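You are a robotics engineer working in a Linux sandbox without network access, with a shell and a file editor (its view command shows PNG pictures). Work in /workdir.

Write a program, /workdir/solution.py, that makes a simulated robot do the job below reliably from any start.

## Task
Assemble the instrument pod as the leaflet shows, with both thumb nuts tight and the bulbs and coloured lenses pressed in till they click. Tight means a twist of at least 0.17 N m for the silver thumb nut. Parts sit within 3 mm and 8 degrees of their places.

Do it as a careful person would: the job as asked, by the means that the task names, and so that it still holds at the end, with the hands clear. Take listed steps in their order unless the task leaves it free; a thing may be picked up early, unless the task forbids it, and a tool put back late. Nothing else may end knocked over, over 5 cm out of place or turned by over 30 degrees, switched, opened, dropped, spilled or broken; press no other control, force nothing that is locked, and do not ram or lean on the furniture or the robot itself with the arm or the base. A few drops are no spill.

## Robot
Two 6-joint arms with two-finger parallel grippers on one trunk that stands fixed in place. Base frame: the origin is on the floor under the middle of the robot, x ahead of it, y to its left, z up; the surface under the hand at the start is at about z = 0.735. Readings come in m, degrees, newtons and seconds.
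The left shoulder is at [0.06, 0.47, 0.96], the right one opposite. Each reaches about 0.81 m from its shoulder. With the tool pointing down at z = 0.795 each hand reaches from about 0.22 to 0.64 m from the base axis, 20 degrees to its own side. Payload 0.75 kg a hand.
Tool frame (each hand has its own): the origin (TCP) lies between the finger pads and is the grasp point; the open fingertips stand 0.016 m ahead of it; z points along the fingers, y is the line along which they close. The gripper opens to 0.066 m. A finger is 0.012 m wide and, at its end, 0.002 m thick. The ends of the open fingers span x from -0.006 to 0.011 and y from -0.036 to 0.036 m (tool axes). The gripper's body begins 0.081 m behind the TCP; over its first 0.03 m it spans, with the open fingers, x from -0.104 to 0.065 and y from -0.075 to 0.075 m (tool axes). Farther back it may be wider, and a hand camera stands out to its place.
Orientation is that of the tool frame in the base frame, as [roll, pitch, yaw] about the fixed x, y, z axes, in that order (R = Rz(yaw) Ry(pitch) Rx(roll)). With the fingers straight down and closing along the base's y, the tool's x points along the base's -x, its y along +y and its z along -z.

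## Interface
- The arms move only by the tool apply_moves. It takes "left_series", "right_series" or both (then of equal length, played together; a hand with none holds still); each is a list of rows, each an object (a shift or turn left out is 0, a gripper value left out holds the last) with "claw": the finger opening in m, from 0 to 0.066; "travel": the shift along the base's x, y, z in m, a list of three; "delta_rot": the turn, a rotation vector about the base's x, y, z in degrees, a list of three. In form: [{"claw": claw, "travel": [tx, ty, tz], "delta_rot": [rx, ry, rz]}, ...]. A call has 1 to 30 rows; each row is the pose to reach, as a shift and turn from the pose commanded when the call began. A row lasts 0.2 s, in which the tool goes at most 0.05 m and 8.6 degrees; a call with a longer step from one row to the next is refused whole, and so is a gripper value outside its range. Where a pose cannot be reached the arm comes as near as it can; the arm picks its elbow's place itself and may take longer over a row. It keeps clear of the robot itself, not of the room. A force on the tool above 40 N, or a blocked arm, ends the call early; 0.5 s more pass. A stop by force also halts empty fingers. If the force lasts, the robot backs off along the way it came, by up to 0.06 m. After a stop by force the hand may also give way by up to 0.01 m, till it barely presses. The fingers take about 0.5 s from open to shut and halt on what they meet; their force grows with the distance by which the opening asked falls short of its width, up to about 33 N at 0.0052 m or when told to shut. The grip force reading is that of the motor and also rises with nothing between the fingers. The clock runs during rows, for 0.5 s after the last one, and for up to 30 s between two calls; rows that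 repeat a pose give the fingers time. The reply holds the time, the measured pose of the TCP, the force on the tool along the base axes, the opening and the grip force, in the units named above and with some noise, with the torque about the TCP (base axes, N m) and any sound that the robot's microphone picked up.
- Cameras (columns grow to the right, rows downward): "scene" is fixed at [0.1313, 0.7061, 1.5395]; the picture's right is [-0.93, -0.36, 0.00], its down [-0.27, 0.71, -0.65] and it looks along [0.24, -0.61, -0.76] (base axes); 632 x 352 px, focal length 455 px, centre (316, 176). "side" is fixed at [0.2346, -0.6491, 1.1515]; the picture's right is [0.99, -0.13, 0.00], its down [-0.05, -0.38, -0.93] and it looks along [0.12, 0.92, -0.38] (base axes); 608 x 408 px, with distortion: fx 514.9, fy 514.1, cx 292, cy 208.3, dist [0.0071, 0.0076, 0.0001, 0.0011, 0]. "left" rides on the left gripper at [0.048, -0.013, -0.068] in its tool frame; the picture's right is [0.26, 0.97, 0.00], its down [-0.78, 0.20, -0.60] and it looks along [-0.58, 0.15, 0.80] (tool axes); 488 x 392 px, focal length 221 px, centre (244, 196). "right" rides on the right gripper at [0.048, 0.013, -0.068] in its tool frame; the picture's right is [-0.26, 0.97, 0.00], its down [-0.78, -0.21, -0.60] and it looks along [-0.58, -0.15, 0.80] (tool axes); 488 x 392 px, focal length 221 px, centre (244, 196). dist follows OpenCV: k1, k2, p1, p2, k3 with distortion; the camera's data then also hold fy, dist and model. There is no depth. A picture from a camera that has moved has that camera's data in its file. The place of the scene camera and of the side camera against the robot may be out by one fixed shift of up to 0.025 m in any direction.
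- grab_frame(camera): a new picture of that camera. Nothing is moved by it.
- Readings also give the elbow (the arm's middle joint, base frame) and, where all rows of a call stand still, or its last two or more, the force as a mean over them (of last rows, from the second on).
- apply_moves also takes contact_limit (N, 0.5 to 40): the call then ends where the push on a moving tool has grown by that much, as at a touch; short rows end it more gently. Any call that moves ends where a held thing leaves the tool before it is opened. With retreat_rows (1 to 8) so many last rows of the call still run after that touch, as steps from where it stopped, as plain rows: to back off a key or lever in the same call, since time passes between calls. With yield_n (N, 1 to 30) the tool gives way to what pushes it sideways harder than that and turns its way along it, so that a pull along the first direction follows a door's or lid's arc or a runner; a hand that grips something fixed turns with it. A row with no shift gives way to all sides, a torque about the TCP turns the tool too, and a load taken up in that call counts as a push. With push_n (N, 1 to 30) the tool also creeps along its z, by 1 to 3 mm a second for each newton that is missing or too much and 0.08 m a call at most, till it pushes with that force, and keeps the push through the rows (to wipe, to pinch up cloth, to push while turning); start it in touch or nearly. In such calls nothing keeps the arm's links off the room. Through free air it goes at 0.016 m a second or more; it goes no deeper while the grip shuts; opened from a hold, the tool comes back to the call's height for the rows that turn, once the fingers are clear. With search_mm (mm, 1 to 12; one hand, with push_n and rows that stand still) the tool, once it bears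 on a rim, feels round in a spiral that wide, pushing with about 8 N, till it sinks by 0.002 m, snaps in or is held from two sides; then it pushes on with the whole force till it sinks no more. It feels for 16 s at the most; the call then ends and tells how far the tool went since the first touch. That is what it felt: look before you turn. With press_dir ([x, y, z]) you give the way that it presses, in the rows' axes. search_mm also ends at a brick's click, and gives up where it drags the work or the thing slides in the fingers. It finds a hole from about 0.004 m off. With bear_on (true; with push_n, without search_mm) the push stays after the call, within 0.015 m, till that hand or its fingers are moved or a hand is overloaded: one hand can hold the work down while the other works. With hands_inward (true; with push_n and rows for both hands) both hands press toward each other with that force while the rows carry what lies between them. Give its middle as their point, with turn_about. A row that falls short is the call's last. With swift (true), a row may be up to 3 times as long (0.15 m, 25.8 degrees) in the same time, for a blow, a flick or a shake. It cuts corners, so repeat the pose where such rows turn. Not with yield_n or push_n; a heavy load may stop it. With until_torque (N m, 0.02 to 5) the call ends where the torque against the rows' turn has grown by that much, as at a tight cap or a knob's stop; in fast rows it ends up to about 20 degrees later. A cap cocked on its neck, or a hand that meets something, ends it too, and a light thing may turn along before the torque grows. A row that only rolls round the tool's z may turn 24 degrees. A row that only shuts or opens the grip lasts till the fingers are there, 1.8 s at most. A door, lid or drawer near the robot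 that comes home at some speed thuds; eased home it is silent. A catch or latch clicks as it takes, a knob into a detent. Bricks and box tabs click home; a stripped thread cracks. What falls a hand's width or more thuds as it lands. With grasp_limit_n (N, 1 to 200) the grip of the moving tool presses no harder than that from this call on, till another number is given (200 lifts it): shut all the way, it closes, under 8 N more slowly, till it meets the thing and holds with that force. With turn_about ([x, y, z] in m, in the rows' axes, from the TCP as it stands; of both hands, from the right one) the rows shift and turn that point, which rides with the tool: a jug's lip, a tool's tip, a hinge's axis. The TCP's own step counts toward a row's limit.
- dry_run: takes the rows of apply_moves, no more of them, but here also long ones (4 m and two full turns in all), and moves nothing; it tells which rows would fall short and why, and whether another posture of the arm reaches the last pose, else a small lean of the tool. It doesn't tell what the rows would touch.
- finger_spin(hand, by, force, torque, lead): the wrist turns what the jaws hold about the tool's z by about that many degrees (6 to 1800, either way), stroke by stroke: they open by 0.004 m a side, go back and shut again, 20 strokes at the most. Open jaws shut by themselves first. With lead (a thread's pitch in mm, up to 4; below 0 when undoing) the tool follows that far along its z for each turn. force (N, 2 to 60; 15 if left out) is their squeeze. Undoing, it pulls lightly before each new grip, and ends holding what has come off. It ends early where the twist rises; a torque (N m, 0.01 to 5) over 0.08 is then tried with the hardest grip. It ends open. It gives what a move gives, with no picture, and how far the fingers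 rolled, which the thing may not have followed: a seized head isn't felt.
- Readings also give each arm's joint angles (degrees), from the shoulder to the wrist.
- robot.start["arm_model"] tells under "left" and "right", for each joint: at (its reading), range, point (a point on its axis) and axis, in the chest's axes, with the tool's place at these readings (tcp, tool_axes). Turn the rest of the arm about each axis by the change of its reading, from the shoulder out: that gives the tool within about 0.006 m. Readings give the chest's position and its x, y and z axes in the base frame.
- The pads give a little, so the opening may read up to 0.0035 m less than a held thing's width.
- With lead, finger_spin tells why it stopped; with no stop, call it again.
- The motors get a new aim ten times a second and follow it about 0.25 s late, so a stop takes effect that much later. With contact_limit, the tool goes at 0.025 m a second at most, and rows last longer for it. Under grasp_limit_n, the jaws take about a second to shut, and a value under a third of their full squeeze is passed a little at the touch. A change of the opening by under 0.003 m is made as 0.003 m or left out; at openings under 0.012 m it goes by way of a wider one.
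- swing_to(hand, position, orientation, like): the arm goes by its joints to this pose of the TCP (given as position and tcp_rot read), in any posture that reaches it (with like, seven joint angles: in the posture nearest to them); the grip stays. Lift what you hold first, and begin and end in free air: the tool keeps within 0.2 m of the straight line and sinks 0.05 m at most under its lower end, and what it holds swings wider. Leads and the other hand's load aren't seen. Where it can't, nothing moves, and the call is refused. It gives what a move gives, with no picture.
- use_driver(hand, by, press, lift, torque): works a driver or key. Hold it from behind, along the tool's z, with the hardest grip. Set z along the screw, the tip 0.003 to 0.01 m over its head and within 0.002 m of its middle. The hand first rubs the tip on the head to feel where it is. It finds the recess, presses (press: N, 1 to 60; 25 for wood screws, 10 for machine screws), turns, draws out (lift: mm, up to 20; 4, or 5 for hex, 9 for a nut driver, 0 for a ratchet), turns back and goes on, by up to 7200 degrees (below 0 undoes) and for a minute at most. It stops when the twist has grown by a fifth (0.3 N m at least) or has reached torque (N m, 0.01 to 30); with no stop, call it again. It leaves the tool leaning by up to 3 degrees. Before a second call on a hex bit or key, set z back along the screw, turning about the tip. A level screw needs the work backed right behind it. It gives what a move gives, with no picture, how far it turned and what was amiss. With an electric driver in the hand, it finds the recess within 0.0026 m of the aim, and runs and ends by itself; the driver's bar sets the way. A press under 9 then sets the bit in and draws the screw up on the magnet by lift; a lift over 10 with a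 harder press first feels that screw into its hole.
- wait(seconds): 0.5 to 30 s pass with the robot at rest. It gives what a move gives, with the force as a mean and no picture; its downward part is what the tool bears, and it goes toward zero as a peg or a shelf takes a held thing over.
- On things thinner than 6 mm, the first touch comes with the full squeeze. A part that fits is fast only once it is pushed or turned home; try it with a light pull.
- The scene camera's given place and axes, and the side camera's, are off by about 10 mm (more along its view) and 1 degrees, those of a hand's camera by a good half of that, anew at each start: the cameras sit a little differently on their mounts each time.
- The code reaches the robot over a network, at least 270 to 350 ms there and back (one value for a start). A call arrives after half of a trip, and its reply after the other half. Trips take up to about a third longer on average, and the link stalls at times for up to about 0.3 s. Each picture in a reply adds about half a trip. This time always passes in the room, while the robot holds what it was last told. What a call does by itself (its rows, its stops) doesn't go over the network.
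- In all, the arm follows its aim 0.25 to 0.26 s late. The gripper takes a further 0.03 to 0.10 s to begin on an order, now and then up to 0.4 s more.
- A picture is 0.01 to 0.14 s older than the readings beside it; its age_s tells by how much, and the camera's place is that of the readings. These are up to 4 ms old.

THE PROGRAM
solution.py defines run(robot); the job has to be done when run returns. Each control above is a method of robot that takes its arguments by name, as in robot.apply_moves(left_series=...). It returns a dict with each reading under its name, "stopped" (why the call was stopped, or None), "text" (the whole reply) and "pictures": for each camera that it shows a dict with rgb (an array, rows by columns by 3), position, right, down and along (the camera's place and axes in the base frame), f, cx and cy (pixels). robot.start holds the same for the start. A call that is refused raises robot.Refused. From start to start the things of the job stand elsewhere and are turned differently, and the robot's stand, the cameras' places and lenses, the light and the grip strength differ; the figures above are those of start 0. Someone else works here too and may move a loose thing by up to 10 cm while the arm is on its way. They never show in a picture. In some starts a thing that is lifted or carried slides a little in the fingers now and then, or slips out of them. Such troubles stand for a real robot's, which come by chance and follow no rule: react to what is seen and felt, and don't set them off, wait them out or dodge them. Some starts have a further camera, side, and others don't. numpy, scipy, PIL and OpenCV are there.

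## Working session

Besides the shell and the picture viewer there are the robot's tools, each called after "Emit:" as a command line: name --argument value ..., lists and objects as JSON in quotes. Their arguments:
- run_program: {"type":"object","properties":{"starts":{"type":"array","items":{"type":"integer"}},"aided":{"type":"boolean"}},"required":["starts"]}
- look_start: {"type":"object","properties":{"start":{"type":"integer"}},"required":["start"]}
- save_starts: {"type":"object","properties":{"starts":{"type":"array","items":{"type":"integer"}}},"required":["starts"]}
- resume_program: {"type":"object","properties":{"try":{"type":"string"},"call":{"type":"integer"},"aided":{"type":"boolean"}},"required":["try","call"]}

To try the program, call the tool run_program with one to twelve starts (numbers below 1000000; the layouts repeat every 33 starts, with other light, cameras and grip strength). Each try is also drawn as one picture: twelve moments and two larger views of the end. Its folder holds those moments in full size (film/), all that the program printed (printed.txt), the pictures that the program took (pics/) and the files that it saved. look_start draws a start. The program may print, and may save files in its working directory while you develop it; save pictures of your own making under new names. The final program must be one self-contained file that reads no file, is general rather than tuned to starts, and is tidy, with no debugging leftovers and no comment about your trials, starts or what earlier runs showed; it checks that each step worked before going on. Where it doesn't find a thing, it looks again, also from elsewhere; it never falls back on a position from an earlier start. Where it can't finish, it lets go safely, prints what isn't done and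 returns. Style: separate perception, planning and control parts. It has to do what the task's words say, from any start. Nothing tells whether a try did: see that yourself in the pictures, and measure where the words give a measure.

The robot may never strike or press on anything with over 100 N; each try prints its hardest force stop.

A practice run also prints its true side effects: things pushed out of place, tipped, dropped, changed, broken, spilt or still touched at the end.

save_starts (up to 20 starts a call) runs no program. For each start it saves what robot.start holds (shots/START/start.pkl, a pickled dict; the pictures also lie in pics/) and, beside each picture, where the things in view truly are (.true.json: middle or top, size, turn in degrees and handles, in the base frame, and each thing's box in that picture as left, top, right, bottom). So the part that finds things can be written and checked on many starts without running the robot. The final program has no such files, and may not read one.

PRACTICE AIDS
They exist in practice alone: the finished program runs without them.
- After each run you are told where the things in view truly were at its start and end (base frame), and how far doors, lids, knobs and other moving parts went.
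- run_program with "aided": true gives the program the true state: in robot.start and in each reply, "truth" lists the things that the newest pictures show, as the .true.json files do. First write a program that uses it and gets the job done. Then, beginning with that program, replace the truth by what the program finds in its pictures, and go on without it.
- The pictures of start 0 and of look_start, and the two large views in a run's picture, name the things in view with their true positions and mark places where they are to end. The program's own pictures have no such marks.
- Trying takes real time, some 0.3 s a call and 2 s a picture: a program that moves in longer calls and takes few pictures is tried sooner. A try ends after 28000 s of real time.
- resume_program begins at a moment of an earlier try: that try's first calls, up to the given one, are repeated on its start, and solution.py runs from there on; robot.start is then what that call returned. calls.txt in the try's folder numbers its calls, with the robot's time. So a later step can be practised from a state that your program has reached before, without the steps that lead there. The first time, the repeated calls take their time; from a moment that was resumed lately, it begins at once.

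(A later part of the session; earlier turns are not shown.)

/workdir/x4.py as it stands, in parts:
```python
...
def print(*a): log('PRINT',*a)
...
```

```bash
cd /workdir && cat src/f_planning.py
```

```text
# ======================================================================================
# Planning: room for the hand
# ======================================================================================

HAND_BODY = [box_corners((-28, 34), (-76, 76), (-112, -70)), box_corners((20, 66), (-28, 28), (-92, -60)),
             box_corners((-106, -20), (-24, 24), (-152, -98)), box_corners((-36, 36), (-36, 36), (-235, -110))]
BODY_FACES = [faces(corners) for corners in HAND_BODY]
FINGER_FACES = faces(FINGER_HULL * MM)
HAND_BALLS = MM * np.array([
    (3, 35, 10, 8), (3, -35, 10, 8), (3, 42, -30, 24), (3, -42, -30, 24), (3, 45, -90, 34), (3, -45, -90, 34),
    (45, 0, -78, 36), (-78, 0, -125, 34), (0, 0, -140, 40), (0, 0, -190, 40)])
KEEP_OUT_FRONT = 0.177
STAND_NORMALS = turn(2, np.linspace(0, 90, 6) * DEG)[:, :2, 0].T
ARM_GAP = 0.02


def wall(outline, bottom, top):
    """Points (m) on an upright wall that follows an outline (mm)."""
    return np.vstack([np.c_[outline[0], np.full(len(outline[0]), z)] for z in np.arange(top, bottom, -9.0)]) * MM


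def lattice(x, y, z, step):
    return np.array(list(itertools.product(*(np.arange(a, b + 1, step) for a, b in (x, y, z))))) * MM


def fixed_obstacles():
    """The racks, the board's edge, and the room taken by the leaflet and the things at the table's ends."""
    leaflet = lattice((0, 0), (-330, 330), (20, 280), 22)
    leaflet[:, 0] = 0.215 + 0.5 * leaflet[:, 2]
    racks = [wall(rounded_box(x, y, *RACK_HALF, 1, 3), 2, 10) for x, y, _ in RACKS]
    return np.vstack([*racks, wall(rounded_box(*BOARD, 1, 3), -1, 0), leaflet,
                      lattice((60, 330), (440, 530), (40, 130), 30), lattice((200, 350), (-510, -420), (20, 110), 30)])


FIXED_OBSTACLES = fixed_obstacles()


def ground_under(points):
    """The height of the table, the board or a rack under some points."""
    on_rack = np.min([box_distance(points, x, y, *RACK_HALF) for x, y, _ in RACKS], 0) < -1.5
    return np.where(on_rack, 10 * MM, floor_height(points))


def clearance(poses, opening, obstacles):
    """Least distance of the fingers and of the hand's body from the obstacles or the floor, for each pose."""
    poses = np.asarray(poses).reshape(-1, 4, 4)
    result = np.zeros((2, len(poses)))
    middles = poses[:, :3, 3] - 0.1 * poses[:, :3, 2]
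    near = np.all((obstacles > middles.min(0) - 0.17) & (obstacles < middles.max(0) + 0.17), 1)
    points = np.c_[obstacles[near], np.ones(near.sum())].astype(np.float32).T
    for k, T in enumerate(poses):
        local = inv(T).astype(np.float32) @ points
        local = local[:, (abs(local[0] + 0.02) < 0.11) & (abs(local[1]) < 0.1) & (abs(local[2] + 0.1) < 0.14)]
        body = min((F @ local).max(0).min(initial=1) for F in BODY_FACES)
        local[1] = abs(local[1]) - opening / 2
        fingers = (FINGER_FACES @ local).max(0).min(initial=1)
        for row, (room, corners) in enumerate(((fingers, finger_corners(opening)), (body, HAND_BODY))):
            corners = carry(T, np.vstack(corners))
            result[row, k] = min(room, (corners[:, 2] - ground_under(corners)).min())
    return result


def arm_balls(hand, q):
    """The middles of balls round the hand and the forearm, in the robot's frame."""
    frames = joint_frames(hand, q)
    elbow, wrist, tool = frames[2][..., None, :3, 3], frames[3][..., None, :3, 3], frames[-1]
    forearm = wrist + (elbow - wrist) * np.linspace(0.2, 1, 5)[:, None]
    return np.concatenate([placed(tool, HAND_BALLS[:, :3]), forearm], -2)


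def arms_apart(balls, others):
    """For each posture of one arm, its least distance from the other arm in any of its postures."""
    radii = np.r_[HAND_BALLS[:, 3], [0.05] * 5]
    distances = cdist(balls.reshape(-1, 3), others.reshape(-1, 3)) - np.resize(radii, others.size // 3)
    return (distances.min(1).reshape(balls.shape[:-1]) - radii).min(-1)


def stand_room(tools, front, opening):
    """Distance of the hand from the edge of the robot's stand, for tool poses in the arm's frame."""
    return np.min([((placed(tools, corners)[..., ::2] - (front, STAND_TOP + 3 * MM)) @ STAND_NORMALS).min(-2).max(-1)
                   for corners in (*finger_corners(opening), *HAND_BODY)], 0)


def body_room(calibration, q, opening):
    """Room to spare between the hand and the robot itself: truly, and by the readings, which the robot goes by."""
    read, true = forward(calibration.hand, q), inv(calibration.base()) @ calibration.tool(q)
    around = placed(read, HAND_BALLS[:, :3]) - shoulder(calibration.hand)
    around[..., 2] = np.maximum(around[..., 2] - 0.05, 0)
    return np.min([stand_room(read, KEEP_OUT_FRONT, opening),
                   stand_room(true, calibration.stand_front + 2 * MM, opening),
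                   (np.linalg.norm(around, axis=-1) - 0.112 - HAND_BALLS[:, 3]).min(-1)], 0)


def strain(calibration, q, opening, spare=0.0):
    """How awkward postures are: near a limit, the straight elbow or wrist, or the robot. Inf if impossible."""
    margin = np.minimum(q - JOINT_LIMITS[:, 0], JOINT_LIMITS[:, 1] - q).min(-1)
    stretch, bend, room = q[..., 2], abs(calibration.wrist_bend(q)), np.zeros(margin.shape)
    possible = (margin > 4 * DEG) & (stretch > 22 * DEG) & (bend > 10 * DEG)
    room[possible] = body_room(calibration, q[possible], opening) - spare
    cost = (ramp(margin, 25 * DEG, 4 * DEG) ** 2 + 3 * ramp(stretch, 55 * DEG, 22 * DEG) ** 2
            + 3 * ramp(bend, 35 * DEG, 10 * DEG) ** 2 + 2 * ramp(room, 0.025, 0) ** 2)
    return np.where(room > 0, cost, np.inf)


def postures(calibration, poses, opening, lift=0.0, spare=0.0):
    """For each pose the easier of the arm's two postures, and its strain there and on a lift from there."""
    options = []
    for bend in (1, -1):
        q = [calibration.joints(shift(h * Z) @ poses, bend) for h in sorted({0.0, lift})]
        steady = abs(q[-1] - q[0]).max(-1) < 45 * DEG
        cost = np.max([strain(calibration, p, opening, spare) for p in q], 0)
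        options.append((q[0], np.where(steady, cost + 0.3 * ramp(abs(q[0][..., 3]), 60 * DEG, 170 * DEG), np.inf)))
    (q_a, cost_a), (q_b, cost_b) = options
    return np.where((cost_a <= cost_b)[..., None], q_a, q_b), np.minimum(cost_a, cost_b)


def heading_to(calibration, point):
    d = point - calibration.shoulder()
    return np.arctan2(d[1], d[0])


def viewpoints(calibration, start, target, distance, yaw, tilt, opening, load):
    """Postures, the best first, in which the camera sees the target clear of the fingers and the stand.

    The yaw is counted from the arm's own heading to the target.
    """
    yaws, tilts = (a.ravel() * DEG for a in np.meshgrid(np.arange(-40, 41, 10), np.arange(-30, 31, 5)))
    spot = carry(calibration.mount(), distance * unit(np.array([0, -0.36, 1])))
    poses = tool_pose(target, heading_to(calibration, target) + yaw + yaws, tilt + tilts) @ shift(-spot)
    poses = shift(np.maximum(SAFE_HEIGHT - lowest(poses, opening, load), 0)[:, None] * Z) @ poses
    q, cost = postures(calibration, poses, opening, spare=0.012)
    cost = 0.3 * cost + (yaws / (25 * DEG)) ** 2 + (tilts / (15 * DEG)) ** 2
    cost += 0.2 * np.nan_to_num(abs(q - start).max(1))
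    if target[2] < SAFE_HEIGHT:
        cost[calibration.past_stand((poses @ calibration.mount())[:, :3, 3], target) < 0.01] = np.inf
    cost[clearance(poses, opening, TALL_OBSTACLES).min(0) < 0.015] = np.inf
    order = np.argsort(cost)[:25]
    return q[order[np.isfinite(cost[order])]]


def lowest(poses, opening, load):
    """Height of the lowest point of the hand and its load (corners in the tool frame)."""
    corners = np.vstack([*finger_corners(opening), *HAND_BODY, load])
    return (poses[..., 2, :3] @ corners.T).min(-1) + poses[..., 2, 3]


def overhead(pose, opening, load):
    """The pose straight above the given one at which the hand and its load pass over everything."""
    return shift(max(SAFE_HEIGHT - lowest(pose, opening, load), 0) * Z) @ pose


def with_crossings(stops):
    """Adds two stops wherever the wrist passes through straight, between which only the wrist bends."""
    result = stops[:1]
    for a, b in zip(stops, stops[1:]):
        if a[4] * b[4] < 0:
            middle = a + (b - a) * a[4] / (a[4] - b[4])
            result += [middle + np.sign(q[4]) * 4 * DEG * np.eye(6)[4] for q in (a, b)]
        result.append(b)
    return result


def roomy(room):
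    """Whether a way keeps a finger's width of room, or about as much as it has at its ends."""
    return room.min() >= min(room[0], room[-1], 0.012) - 2 * MM


def route(calibration, start, goal, opening, load, other_arm):
    """Joint waypoints between which the hand and its load stay in free air; None if there are none."""
    floor = min(SAFE_HEIGHT, *lowest(calibration.tool(np.array([start, goal])), opening, load)) - 4 * MM
    for retreat in (0, 0.15, 0.3, 0.6, 1):
        ends = [q + retreat * (TUCKED - q) * (0, 1, 1, 0, 0, 0) for q in (start, goal)]
        stops = [start, *ends, goal] if retreat else [start, goal]
        stops = with_crossings(stops) if len(load) else stops
        path = np.vstack([np.linspace(a, b, 2 + int(abs(b - a).max() / (6 * DEG))) for a, b in zip(stops, stops[1:])])
        poses, apart = calibration.tool(path), arms_apart(arm_balls(calibration.hand, path), other_arm)
        if (lowest(poses, opening, load).min() >= floor and apart.min() >= min(apart[0] - 2 * MM, ARM_GAP)
                and roomy(body_room(calibration, path, opening))
                and roomy(clearance(poses, opening, TALL_OBSTACLES).min(0))):
            return stops[1:]
    return None


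# ======================================================================================
# Planning: which hand takes a part how, and where it is set down on the way if need be
# ======================================================================================

FINGERTIPS = np.array([3.6, 0, 15.6]) * MM
SAFE_HEIGHT = 0.068
TUCKED = np.array([0, -15, 110, 0, 0, 0]) * DEG
TALL_OBSTACLES = FIXED_OBSTACLES[FIXED_OBSTACLES[:, 2] > 0.015]
SPINS = turn(2, np.arange(0, 360, 15) * DEG)
APPROACH = 0.07
STOP_COST = 1.5
NUT_WIDTH = 24.5 * MM


@dataclass(eq=False)
class Grip:
    """A way to hold a part: the tool's pose in its frame, its width there, and the costs of taking and fitting it so.

    The open hand comes down at the approach pose; if that is askew, the part lines up as the fingers shut.
    """
    tool: np.ndarray
    approach: np.ndarray
    width: float
    taking: float
    fitting: float = np.inf


@dataclass
class Handling:
    """The grips for a kind of part, makeshift ones for tight spots, how it can rest on a level top, and its weight."""
    grips: list
    makeshifts: list
    rests: list
    weight: float


def grip_at(point, bite, azimuth=0, pitch=0, aside=0):
    """The tool's pose in a part's frame when the fingertips reach past a point by the bite (mm, degrees)."""
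    tips = tool_pose(np.array(point) * MM, azimuth * DEG, pitch * DEG) @ shift(np.array([aside, 0, bite]) * MM)
    return tips @ shift(-FINGERTIPS)


def fitting_grips(point, bite, width, azimuths, pitches):
    """At the seat the camera should look down on the part, which it does at a negative pitch."""
    return [Grip(*[grip_at(point, bite, azimuth, pitch)] * 2, width, 0,
                 0.3 * ((pitch + 15) / 45) ** 2 + 2 * ramp(pitch, 0, 30) if abs(pitch) <= 55 else np.inf)
            for azimuth in azimuths for pitch in pitches]


def makeshifts_across(heights, bites, width, pitches, skews=(0,), cost=0.6):
    """Grips across a part's axis; the shallower and the more askew, the less sure."""
    grips = []
    for z, bite, pitch, skew in itertools.product(heights, bites, pitches, skews):
        tool = grip_at((0, 0, z), bite, 0, pitch)
        grips.append(Grip(tool, shift(z * MM * Z) @ turn(0, skew * DEG) @ shift(-z * MM * Z) @ tool, width,
                          cost + 0.3 * (bites[0] - bite) + abs(skew) / 30))
    return grips


def makeshifts_along(kind, bites):
    """Grips from end to end."""
    return [Grip(*[shift(kind.middle) @ turn(0, np.pi / 2) @ grip_at(0 * Z, bite, azimuth, 0, aside)] * 2, kind.height,
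                 0.8 + 0.3 * (bites[0] - bite) + abs(aside) / 6)
            for azimuth in (0, 180) for bite in bites for aside in (0, 3, -3)]


def peg_handling(kind):
    """Fingers that shut on the stem may catch the head's rim instead, so that grip's width lies between the two.

    A peg may be put down head first and aslant, since it then topples onto its side.
    """
    head, pitches = 2 * kind.radius, np.r_[-165, -142.5:-44:7.5, 45:143:7.5, 165, 180]
    makeshifts = (makeshifts_across((10, 16), (2, 0.5), head, pitches, (0, 20, -20, 40, -40))
                  + makeshifts_across((0,), (5, 3.5, 2), head - 2.4 * MM, pitches[abs(pitches) > 90], cost=1.8)
                  + makeshifts_along(kind, (2.5, 1)))
    aslant = settled(kind, (turn(1, 130 * DEG) @ shift(-kind.middle))[None], floor_height)[0]
    return Handling(fitting_grips((0, 0, 14.5), 2, head, [0], np.arange(-150, 151, 7.5)), makeshifts,
                    [kind.lying, aslant], 0.05)


def gauge_handling(kind, bite, weight):
    width, azimuths = 2 * kind.radius, np.arange(0, 360, 15)
    return Handling(fitting_grips((0, 0, 26), bite, width, azimuths, np.arange(-45, 46, 15)), [], [np.eye(4)], weight)


HANDLING = {
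    **{kind: peg_handling(kind) for kind in (BULB, *LENSES.values())},
    GAUGES[0]: gauge_handling(GAUGES[0], 7, 1.0),
    GAUGES[1]: gauge_handling(GAUGES[1], 11, 0.5),
    NUT: Handling(fitting_grips((0, 0, 8), 3.5, NUT_WIDTH, [0], np.arange(-135, 136, 7.5)),
                  makeshifts_across((9, 11.5), (3, 1.5), NUT_WIDTH, np.arange(-135, 136, 3.75))
                  + makeshifts_across((4.5,), (3, 1.5), NUT_WIDTH, np.r_[-135:-89:7.5, 90:136:7.5])
                  + makeshifts_along(NUT, (-2, -5)), [np.eye(4), NUT.lying], 0.3),
    FASCIA: Handling(fitting_grips((*BAR[:2], 25), 3, 2 * BAR[3] * MM, [0, 180], np.arange(-45, 46, 7.5)), [],
                     [np.eye(4)], 1.0),
}


def pod_skin():
    studs = [wall(circle(x, y, r, 8), bottom, top) for x, y in STUDS for r, bottom, top in ((3, 30, 50), (6, 5, 30))]
    rings = [wall(circle(0, y, outer - 1, 50), 11, 11.7) for y, _, outer in GAUGE_RINGS]
    sockets = [wall(circle(x, y, 7, 14), 10, SOCKET_TOP) for x, y in SOCKETS]
    rim = [wall(rounded_box(0, 0, 43 - d, 112 - d, 27 - d, 3), bottom, POD_RIM) for d, bottom in ((0, 2), (3, 17))]
    return np.vstack([*studs, *rings, *sockets, *rim, lattice((-36, 36), (-100, 100), (3, 3), 6)])


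POD_SKIN = pod_skin()


def obstacles_for(scene, part):
    """Points on everything but the given part."""
    return np.vstack([FIXED_OBSTACLES, carry(scene.pod, POD_SKIN),
                      *(carry(p.pose, p.kind.skin) for p in scene.parts if p is not part)])


def roomy_opening(tool, width, obstacles, graze):
    """The opening with which the hand best comes down to a pose and leaves it, and the cost of the tightness."""
    poses = shift(np.outer((0, 0.07, 0.15, 0.4, 1), APPROACH * Z)) @ tool
    best = (np.inf, None)
    for spare, cost in ((12 * MM, 0), (18 * MM, 0.2), (8 * MM, 0.3), (5 * MM, 1.2)):
        opening = min(width + spare, MAX_OPENING)
        if cost < best[0]:
            fingers, body = clearance(poses, opening, obstacles).min(1)
            if fingers > -graze and body > 3 * MM - graze:
                best = min(best, (cost + 4 * ramp(fingers, 1.2 * MM, -1.2 * MM) + ramp(body, 10 * MM, 0), opening))
    return best


def likeness(poses, other):
    """1 where poses equal another, falling to 0 at some 30 degrees or 4 cm from it."""
    return ramp(np.linalg.norm((poses - other) * (1, 1, 1, 20), axis=(1, 2)), 0.8, 0)


class Sites:
    """The costs of having each hand, with each grip, at some poses of a part. A round part is gripped at any spin.

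    Where a part is to be taken from, the hand may also lean sideways and brush what is beside it. Poses like those
    in which a hand has failed before (misses, for each hand) cost more.
    """

    def __init__(self, calibrations, kind, grips, poses, obstacles, misses, taking=False):
        self.kind, self.grips, self.poses, self.obstacles, self.taking = kind, grips, poses, obstacles, taking
        self.ways = (SPINS[:1] if kind.keyed else SPINS) @ np.array([grip.approach if taking else grip.tool
                                                                     for grip in grips])[:, None]
        roll, rise = (np.einsum("pi,gsi->pgs", poses[:, 2, :3], self.ways[..., :3, axis]) for axis in (1, 2))
        usable = np.argwhere((abs(roll) < (0.6 if taking else 0.1)) & (-rise > np.cos(61 * DEG)))
        self.costs = np.full((len(calibrations), *roll.shape), np.inf, np.float32)
        opening = min(grips[0].width + 12 * MM, MAX_OPENING)
        for batch in np.array_split(usable, 1 + len(usable) // 4000):
            pose, grip, spin = batch.T
            tools = poses[pose] @ self.ways[grip, spin]
            awkward = 0.8 * (1 + tools[:, 2, 2]) + 2 * abs(tools[:, 2, 1]) + [taking * grips[g].taking for g in grip]
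            for cost, calibration, missed in zip(self.costs, calibrations, misses):
                cost[pose, grip, spin] = (postures(calibration, tools, opening, APPROACH)[1] + awkward
                                          + sum(2 * likeness(tools, miss) for miss in missed))
        self.best = self.costs.min(-1)
        self.openings = {}

    def confirm(self, hand, pose, grip):
        """Adds the cost of tightness to the best spin; says whether that had been done already."""
        spin = self.costs[hand, pose, grip].argmin()
        if (pose, grip, spin) in self.openings:
            return True
        obstacles = np.vstack([self.obstacles, carry(self.poses[pose], self.kind.skin)])
        cost, self.openings[pose, grip, spin] = roomy_opening(self.poses[pose] @ self.ways[grip, spin],
                                                              self.grips[grip].width, obstacles, self.taking * 1.2 * MM)
        self.costs[:, pose, grip, spin] += cost
        self.best[:, pose, grip] = self.costs[:, pose, grip].min(-1)
        return False

    def best_grips(self, count):
        found = []
        while len(found) < count and np.isfinite(self.best).any():
            hand, pose, grip = np.unravel_index(self.best.argmin(), self.best.shape)
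            if self.confirm(hand, pose, grip):
                found.append(self.grips[grip])
                self.best[..., grip] = np.inf
        return found

    def choice(self, hand, pose, grip):
        """The part's pose, spun to suit the grip, and the opening."""
        spin = self.costs[hand, pose, grip].argmin()
        return self.poses[pose] @ SPINS[spin], self.openings[pose, grip, spin]


def resting_places(part, obstacles):
    """Poses in which a part can be set down in the open, and the costs of their crowding.

    Only a part that is head down may be set down so.
    """
    kind = part.kind
    rests = [rest for rest in HANDLING[kind].rests if rest[2, 2] > -0.1 or part.pose[2, 2] < -0.7]
    low = cKDTree(obstacles[obstacles[:, 2] > 0.5 * MM][:, :2])
    spots = lattice((-100, 140), (-260, 260), (0, 0), 20 if kind is FASCIA else 40)
    poses = np.array([level(p, yaw) @ rest for rest in rests for p in spots
                      for yaw in np.arange(0, 360 if kind.keyed or rest[2, 2] < 0.5 else 1, 30) * DEG])
    points = placed(poses, kind.skin[::max(1, len(kind.skin) // 150)])
    room = low.query(points[..., :2], distance_upper_bound=0.05)[0].min(1)
    return poses[room > 0.012], ramp(room[room > 0.012], 0.03, 0.012)


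@dataclass
class Transfer:
    """One carry of a part: the hand by index, the grip, and the part's poses and the openings at both ends."""
    hand: int
    grip: Grip
    start: np.ndarray
    opening: float
    goal: np.ndarray
    release: float
    final: bool
    cost: float


def cheapest_chain(start, finish, bias, least_stops, rests=None, crowding=0):
    """The first carry of the cheapest chain from the start to the finish, with up to two stops at the rests.

    Without a start, the part is held already.
    """
    grips = finish.grips
    while True:
        values, stops = [finish.best[:, 0] + [grip.fitting for grip in grips]], []
        for _ in range(2 if rests else 0):
            onward = (rests.best + values[-1][:, None] + [np.inf if grip.taking else 0 for grip in grips])
            onward = onward.transpose(1, 0, 2).reshape(len(rests.poses), -1)
            via = rests.best + (onward.min(1) + crowding + STOP_COST)[:, None]
            stops.append((via.argmin(1), onward.argmin(1)))
            values.append(via.min(1))
        total = (start.best[:, 0] if start else 0) + bias + np.array(values)
        total[:least_stops] = np.inf
        if not np.isfinite(total.min()):
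            return None
        legs, hand, grip = np.unravel_index(total.argmin(), total.shape)
        chain, holder = [], (hand, grip)
        for place_for, holder_for in reversed(stops[:legs]):
            place = place_for[holder]
            chain.append((rests, holder[0], place, holder[1]))
            holder = divmod(holder_for[place], len(grips))
            chain.append((rests, holder[0], place, holder[1]))
        chain.append((finish, holder[0], 0, holder[1]))
        if (not start or start.confirm(hand, 0, grip)) and all([sites.confirm(*key) for sites, *key in chain]):
            first = start.choice(hand, 0, grip) if start else (None, None)
            return Transfer(hand, grips[grip], *first, *chain[0][0].choice(*chain[0][1:]), legs == 0, total.min())


def plan_transfer(calibrations, part, seat, obstacles, misses, bias, held=None):
    """The first carry on a part's way to its seat. bias is a cost for each hand; held is the grip, if it is held.

    A gauge that has toppled is stood on the board first, where its dial shows how it is turned.
    """
    kind, pose = part.kind, part.pose
    least_stops = int(kind.keyed and pose[2, 2] < 0.5)

    def sites(grips, poses, taking=False):
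        return Sites(calibrations, kind, grips, poses, obstacles, misses, taking)

    def chain(grips, *rests):
        first = np.where([held in (None, grip) for grip in grips], np.array(bias)[:, None], np.inf)
        start = None if held else sites(grips, pose[None], True)
        return cheapest_chain(start, sites(grips, seat[None]), first, least_stops, *rests)

    handling = HANDLING[kind]
    transfer = chain(handling.grips)
    if transfer is None or transfer.cost > STOP_COST + 1:
        grips = handling.grips
        if handling.makeshifts and not held:
            grips = grips + sites(handling.makeshifts, pose[None], True).best_grips(6)
        places, crowding = resting_places(part, obstacles)
        transfer = chain(grips, sites(grips, places), crowding)
    if transfer is None:
        raise Failed(f"no way was found to bring the {kind.name} to its place")
    return transfer


# ======================================================================================
# Planning: pressing with shut fingers, and turning a nut while the other hand holds the pod down
# ======================================================================================

TURNING_OPENING = 0.036
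SHORT_STROKE = np.linspace(8, -8, 5)
BRACE_SPOTS = np.array([(x * side, y, COVER) for side in (1, -1) for x, y in (
    (22, 92), (30, 78), (35, 20), (30, -30), (31, -53), (28, -75), (22, -92))]) * MM


def plan_press(calibration, spots, spot_costs, other_arm, obstacles):
    """The cost and the best pose in which shut fingers press down on one of some spots, clear of the other arm."""
    index, yaws, tilts = (a.ravel() for a in np.meshgrid(np.arange(len(spots)), np.arange(-90, 91, 15) * DEG,
                                                         np.arange(-45, 46, 7.5) * DEG))
    lower_edge = FINGERTIPS + np.clip(tilts / (15 * DEG), -1, 1)[:, None] * 4.5 * MM * X
    poses = tool_pose(spots[index], heading_to(calibration, spots[0]) + yaws, tilts) @ shift(-lower_edge)
    q, cost = postures(calibration, poses, 0, 0.035)
    usable = np.flatnonzero(np.isfinite(cost + spot_costs[index]))
    if len(usable):
        apart = arms_apart(arm_balls(calibration.hand, q[usable]), other_arm)
        cost = (cost + spot_costs[index] + tilts ** 2 + 0.1 * yaws ** 2)[usable]
        cost += np.where(apart > ARM_GAP + 5 * MM, 3 * ramp(apart, 0.06, ARM_GAP) ** 2, np.inf)
        raised = obstacles[obstacles[:, 2] > spots[0, 2] + 2 * MM]
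        for k in np.argsort(cost)[:min(60, np.isfinite(cost).sum())]:
            pose = poses[usable[k]]
            if clearance(pose, 0, raised)[0, 0] > 3 * MM and clearance(pose, 0, obstacles)[1, 0] > 8 * MM:
                return cost[k], pose
    return np.inf, None


@dataclass
class Teamwork:
    """The hand that turns a nut, by index, its lean and half its stroke (degrees), and the other hand's pose.

    The turning hand's yaws are in degrees from straight ahead of its shoulder.
    """
    hand: int
    lean: float
    half: float
    brace: np.ndarray = None

    def poses(self, calibration, nut, yaws):
        """The tool's poses on the nut at some yaws."""
        grip = grip_at((0, 0, 10), 3.5, 0, self.lean, FINGERTIPS[0] / MM * ramp(self.lean, 30, 0))
        return level(nut, heading_to(calibration, nut) + yaws * DEG) @ grip

    def short_stroke(self, calibration, nut):
        """The yaws of a short stroke in which the fingers keep the pod from swinging about the other hand."""
        line = carry(self.brace, FINGERTIPS) - nut
        along = wrap(2 * (np.arctan2(line[1], line[0]) - heading_to(calibration, nut))) / 2 / DEG
        room = self.half - SHORT_STROKE[0]
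        return np.clip(along, -room, room) + SHORT_STROKE


def plan_teamwork(calibrations, pod, nut, obstacles):
    """The best way for the two hands to tighten the nut at a place. A hand that leans reaches farther."""
    options = []
    for hand, lean, half in itertools.product(range(2), (0, 15, 22, 30, 38, 45), (108, 80, 60, 45, 30)):
        team, worker = Teamwork(hand, lean, half), calibrations[hand]
        poses = team.poses(worker, nut, np.linspace(half, -half, 11))
        q = worker.joints(poses, 1)
        cost = strain(worker, np.vstack([q, worker.joints(shift(0.03 * Z) @ poses[:1], 1)]), TURNING_OPENING).max()
        options.append((cost + lean / 15 + 60 / half, team, poses, q))
    spots = carry(pod, BRACE_SPOTS)
    lever = np.linalg.norm(spots - nut, axis=1)
    for cost, team, poses, q in sorted(options, key=lambda option: option[0]):
        if np.isfinite(cost) and clearance(poses, TURNING_OPENING, obstacles)[1].min() > 6 * MM:
            helper, balls = calibrations[1 - team.hand], arm_balls(calibrations[team.hand].hand, q)
            spot_costs = np.where(lever > 0.06, 3 * ramp(lever, 0.17, 0.05), np.inf)
            team.brace = plan_press(helper, spots, spot_costs, balls, obstacles)[1]
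            if team.brace is not None:
                return team
    raise Failed("the hands cannot both get to the pod")
```

```bash
cd /workdir && cat mont.py && python3 - <<'E'
from PIL import Image
im=Image.open('runs/024_start124/film/04_154s.png'); print(im.size)
E
ls runs/024_start124/pics | head -100 | tr '\n' ' '; sed -n 60,220p runs/024_start124/calls.txt | tr '\n' ';'
```

```text
import sys
from PIL import Image, ImageDraw
def mont(files,out,cols=3,scale=1.0,crop=None):
    ims=[]
    for f in files:
        im=Image.open(f).convert('RGB')
        if crop: im=im.crop(crop)
        if scale!=1: im=im.resize((int(im.width*scale),int(im.height*scale)),Image.LANCZOS)
        ImageDraw.Draw(im).text((3,3),f.split('/')[-1],fill=(255,255,0))
        ims.append(im)
    w=max(i.width for i in ims);h=max(i.height for i in ims)
    W=Image.new('RGB',(w*min(cols,len(ims)),h*((len(ims)+cols-1)//cols)))
    for k,i in enumerate(ims): W.paste(i,((k%cols)*w,(k//cols)*h))
    W.save(out)
if __name__=='__main__':
    mont(sys.argv[4:],sys.argv[1],int(sys.argv[2]),float(sys.argv[3]))
(640, 400)
000_left.json 000_left.png 000_right.json 000_right.png 000_scene.json 000_scene.png 000_side.json 000_side.png 003_left.json 003_left.png 006_left.json 006_left.png 008_left.json 008_left.png 010_left.json 010_left.png 014_left.json 014_left.png 017_left.json 017_left.png 019_left.json 019_left.png 022_left.json 022_left.png 024_left.json 024_left.png 026_left.json 026_left.png 029_left.json 029_left.png 031_left.json 031_left.png 034_left.json 034_left.png 036_left.json 036_left.png 037_left.json 037_left.png 041_right.json 041_right.png 043_right.json 043_right.png 046_right.json 046_right.png 048_right.json 048_right.png 050_right.json 050_right.png 053_right.json 053_right.png 055_right.json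 055_right.png 058_right.json 058_right.png 060_right.json 060_right.png 062_right.json 062_right.png 065_right.json 065_right.png 067_right.json 067_right.png 069_right.json 069_right.png 072_right.json 072_right.png 074_right.json 074_right.png 077_right.json 077_right.png 080_right.json 080_right.png 081_right.json 081_right.png 086_left.json 086_left.png 091_left.json 091_left.png 098_left.json 098_left.png 105_left.json 105_left.png 115_left.json 115_left.png 117_left.json 117_left.png 143_left.json 143_left.png 145_left.json 145_left.png 147_left.json 147_left.png 150_left.json 150_left.png 155_left.json 155_left.png 162_left.json 162_left.png 169_left.json 169_left.png 60 73.3 s grab_frame;61 75.2 s swing_to;62 75.5 s grab_frame;63 77.7 s swing_to;64 78.0 s grab_frame;65 80.2 s swing_to;66 82.3 s swing_to;67 82.5 s grab_frame;68 83.0 s grab_frame;69 115.3 s swing_to;70 117.2 s swing_to;71 117.5 s grab_frame;72 118.8 s swing_to;73 121.0 s swing_to;74 122.2 s swing_to;75 122.5 s grab_frame;76 124.4 s apply_moves;77 125.5 s swing_to;78 128.0 s swing_to;79 129.1 s swing_to;80 131.4 s apply_moves;81 131.7 s grab_frame;82 134.6 s apply_moves;83 136.2 s apply_moves;84 137.8 s apply_moves;85 139.0 s apply_moves;86 141.8 s apply_moves;87 142.1 s grab_frame;88 143.4 s swing_to;89 147.1 s apply_moves;90 149.2 s apply_moves;91 154.3 s apply_moves;92 155.4 s swing_to;93 155.8 s grab_frame;94 158.4 s apply_moves;95 158.7 s grab_frame;96 161.0 s apply_moves;97 162.6 s apply_moves;98 164.3 s apply_moves;99 166.3 s apply_moves;100 168.1 s apply_moves;101 169.5 s apply_moves;102 171.0 s apply_moves;103 172.4 s apply_moves;104 173.8 s apply_moves;105 175.2 s apply_moves;106 176.6 s apply_moves;107 178.0 s apply_moves;108 179.4 s apply_moves;109 180.8 s apply_moves;110 183.2 s apply_moves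;111 184.8 s apply_moves;112 186.0 s apply_moves;113 188.6 s apply_moves;114 189.8 s swing_to;115 192.1 s swing_to;116 193.2 s swing_to;117 193.5 s grab_frame;118 195.8 s swing_to;119 196.2 s grab_frame;120 202.0 s swing_to;121 202.3 s grab_frame;122 204.8 s swing_to;123 205.1 s grab_frame;124 206.8 s swing_to;125 209.0 s swing_to;126 211.3 s swing_to;127 212.4 s swing_to;128 212.7 s grab_frame;129 214.4 s swing_to;130 216.5 s swing_to;131 218.5 s swing_to;132 220.5 s swing_to;133 221.6 s swing_to;134 221.9 s grab_frame;135 223.3 s swing_to;136 225.5 s swing_to;137 227.6 s swing_to;138 229.8 s swing_to;139 230.9 s swing_to;140 231.2 s grab_frame;141 237.2 s apply_moves;142 239.2 s swing_to;143 241.2 s swing_to;144 243.4 s apply_moves;145 243.7 s grab_frame;146 246.5 s apply_moves;147 247.7 s apply_moves;148 250.3 s apply_moves;149 250.6 s grab_frame;150 252.9 s swing_to;151 253.2 s grab_frame;152 255.7 s apply_moves;153 257.9 s apply_moves;154 259.7 s apply_moves;155 262.3 s apply_moves;156 264.3 s swing_to;157 264.6 s grab_frame;158 266.9 s swing_to;159 267.2 s grab_frame;160 269.1 s apply_moves;161 270.2 s swing_to;162 272.1 s swing_to;163 274.0 s swing_to;164 275.9 s swing_to;165 277.0 s swing_to;166 279.2 s apply_moves;167 279.5 s grab_frame;168 282.3 s apply_moves;169 283.5 s apply_moves;170 286.1 s apply_moves;171 286.6 s grab_frame;172 288.1 s swing_to;173 290.8 s swing_to;174 291.9 s swing_to;175 292.2 s grab_frame;176 294.7 s apply_moves;177 294.9 s grab_frame;178 297.0 s apply_moves;179 299.2 s apply_moves;180 300.8 s apply_moves;181 302.8 s apply_moves;182 304.2 s apply_moves;183 306.0 s apply_moves;184 306.3 s grab_frame;185 308.3 s apply_moves;186 310.0 s apply_moves;187 311.6 s apply_moves;188 313.9 s apply_moves;189 315.6 s apply_moves;190 317.1 s apply_moves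;191 318.9 s apply_moves;192 319.2 s grab_frame;193 321.2 s apply_moves;194 322.8 s apply_moves;195 325.1 s apply_moves;196 326.8 s apply_moves;197 328.2 s apply_moves;198 330.1 s apply_moves;199 330.3 s grab_frame;200 332.4 s apply_moves;201 334.0 s apply_moves;202 336.2 s apply_moves;203 337.6 s apply_moves;204 339.5 s apply_moves;205 340.9 s apply_moves;206 342.7 s apply_moves;207 343.0 s grab_frame;208 345.1 s apply_moves;209 346.7 s apply_moves;210 348.5 s apply_moves;211 350.7 s apply_moves;212 352.6 s apply_moves;213 354.0 s apply_moves;214 355.4 s apply_moves;215 356.8 s apply_moves;216 358.2 s apply_moves;217 359.6 s apply_moves;218 361.0 s apply_moves;219 362.4 s apply_moves;220 363.8 s apply_moves;
```

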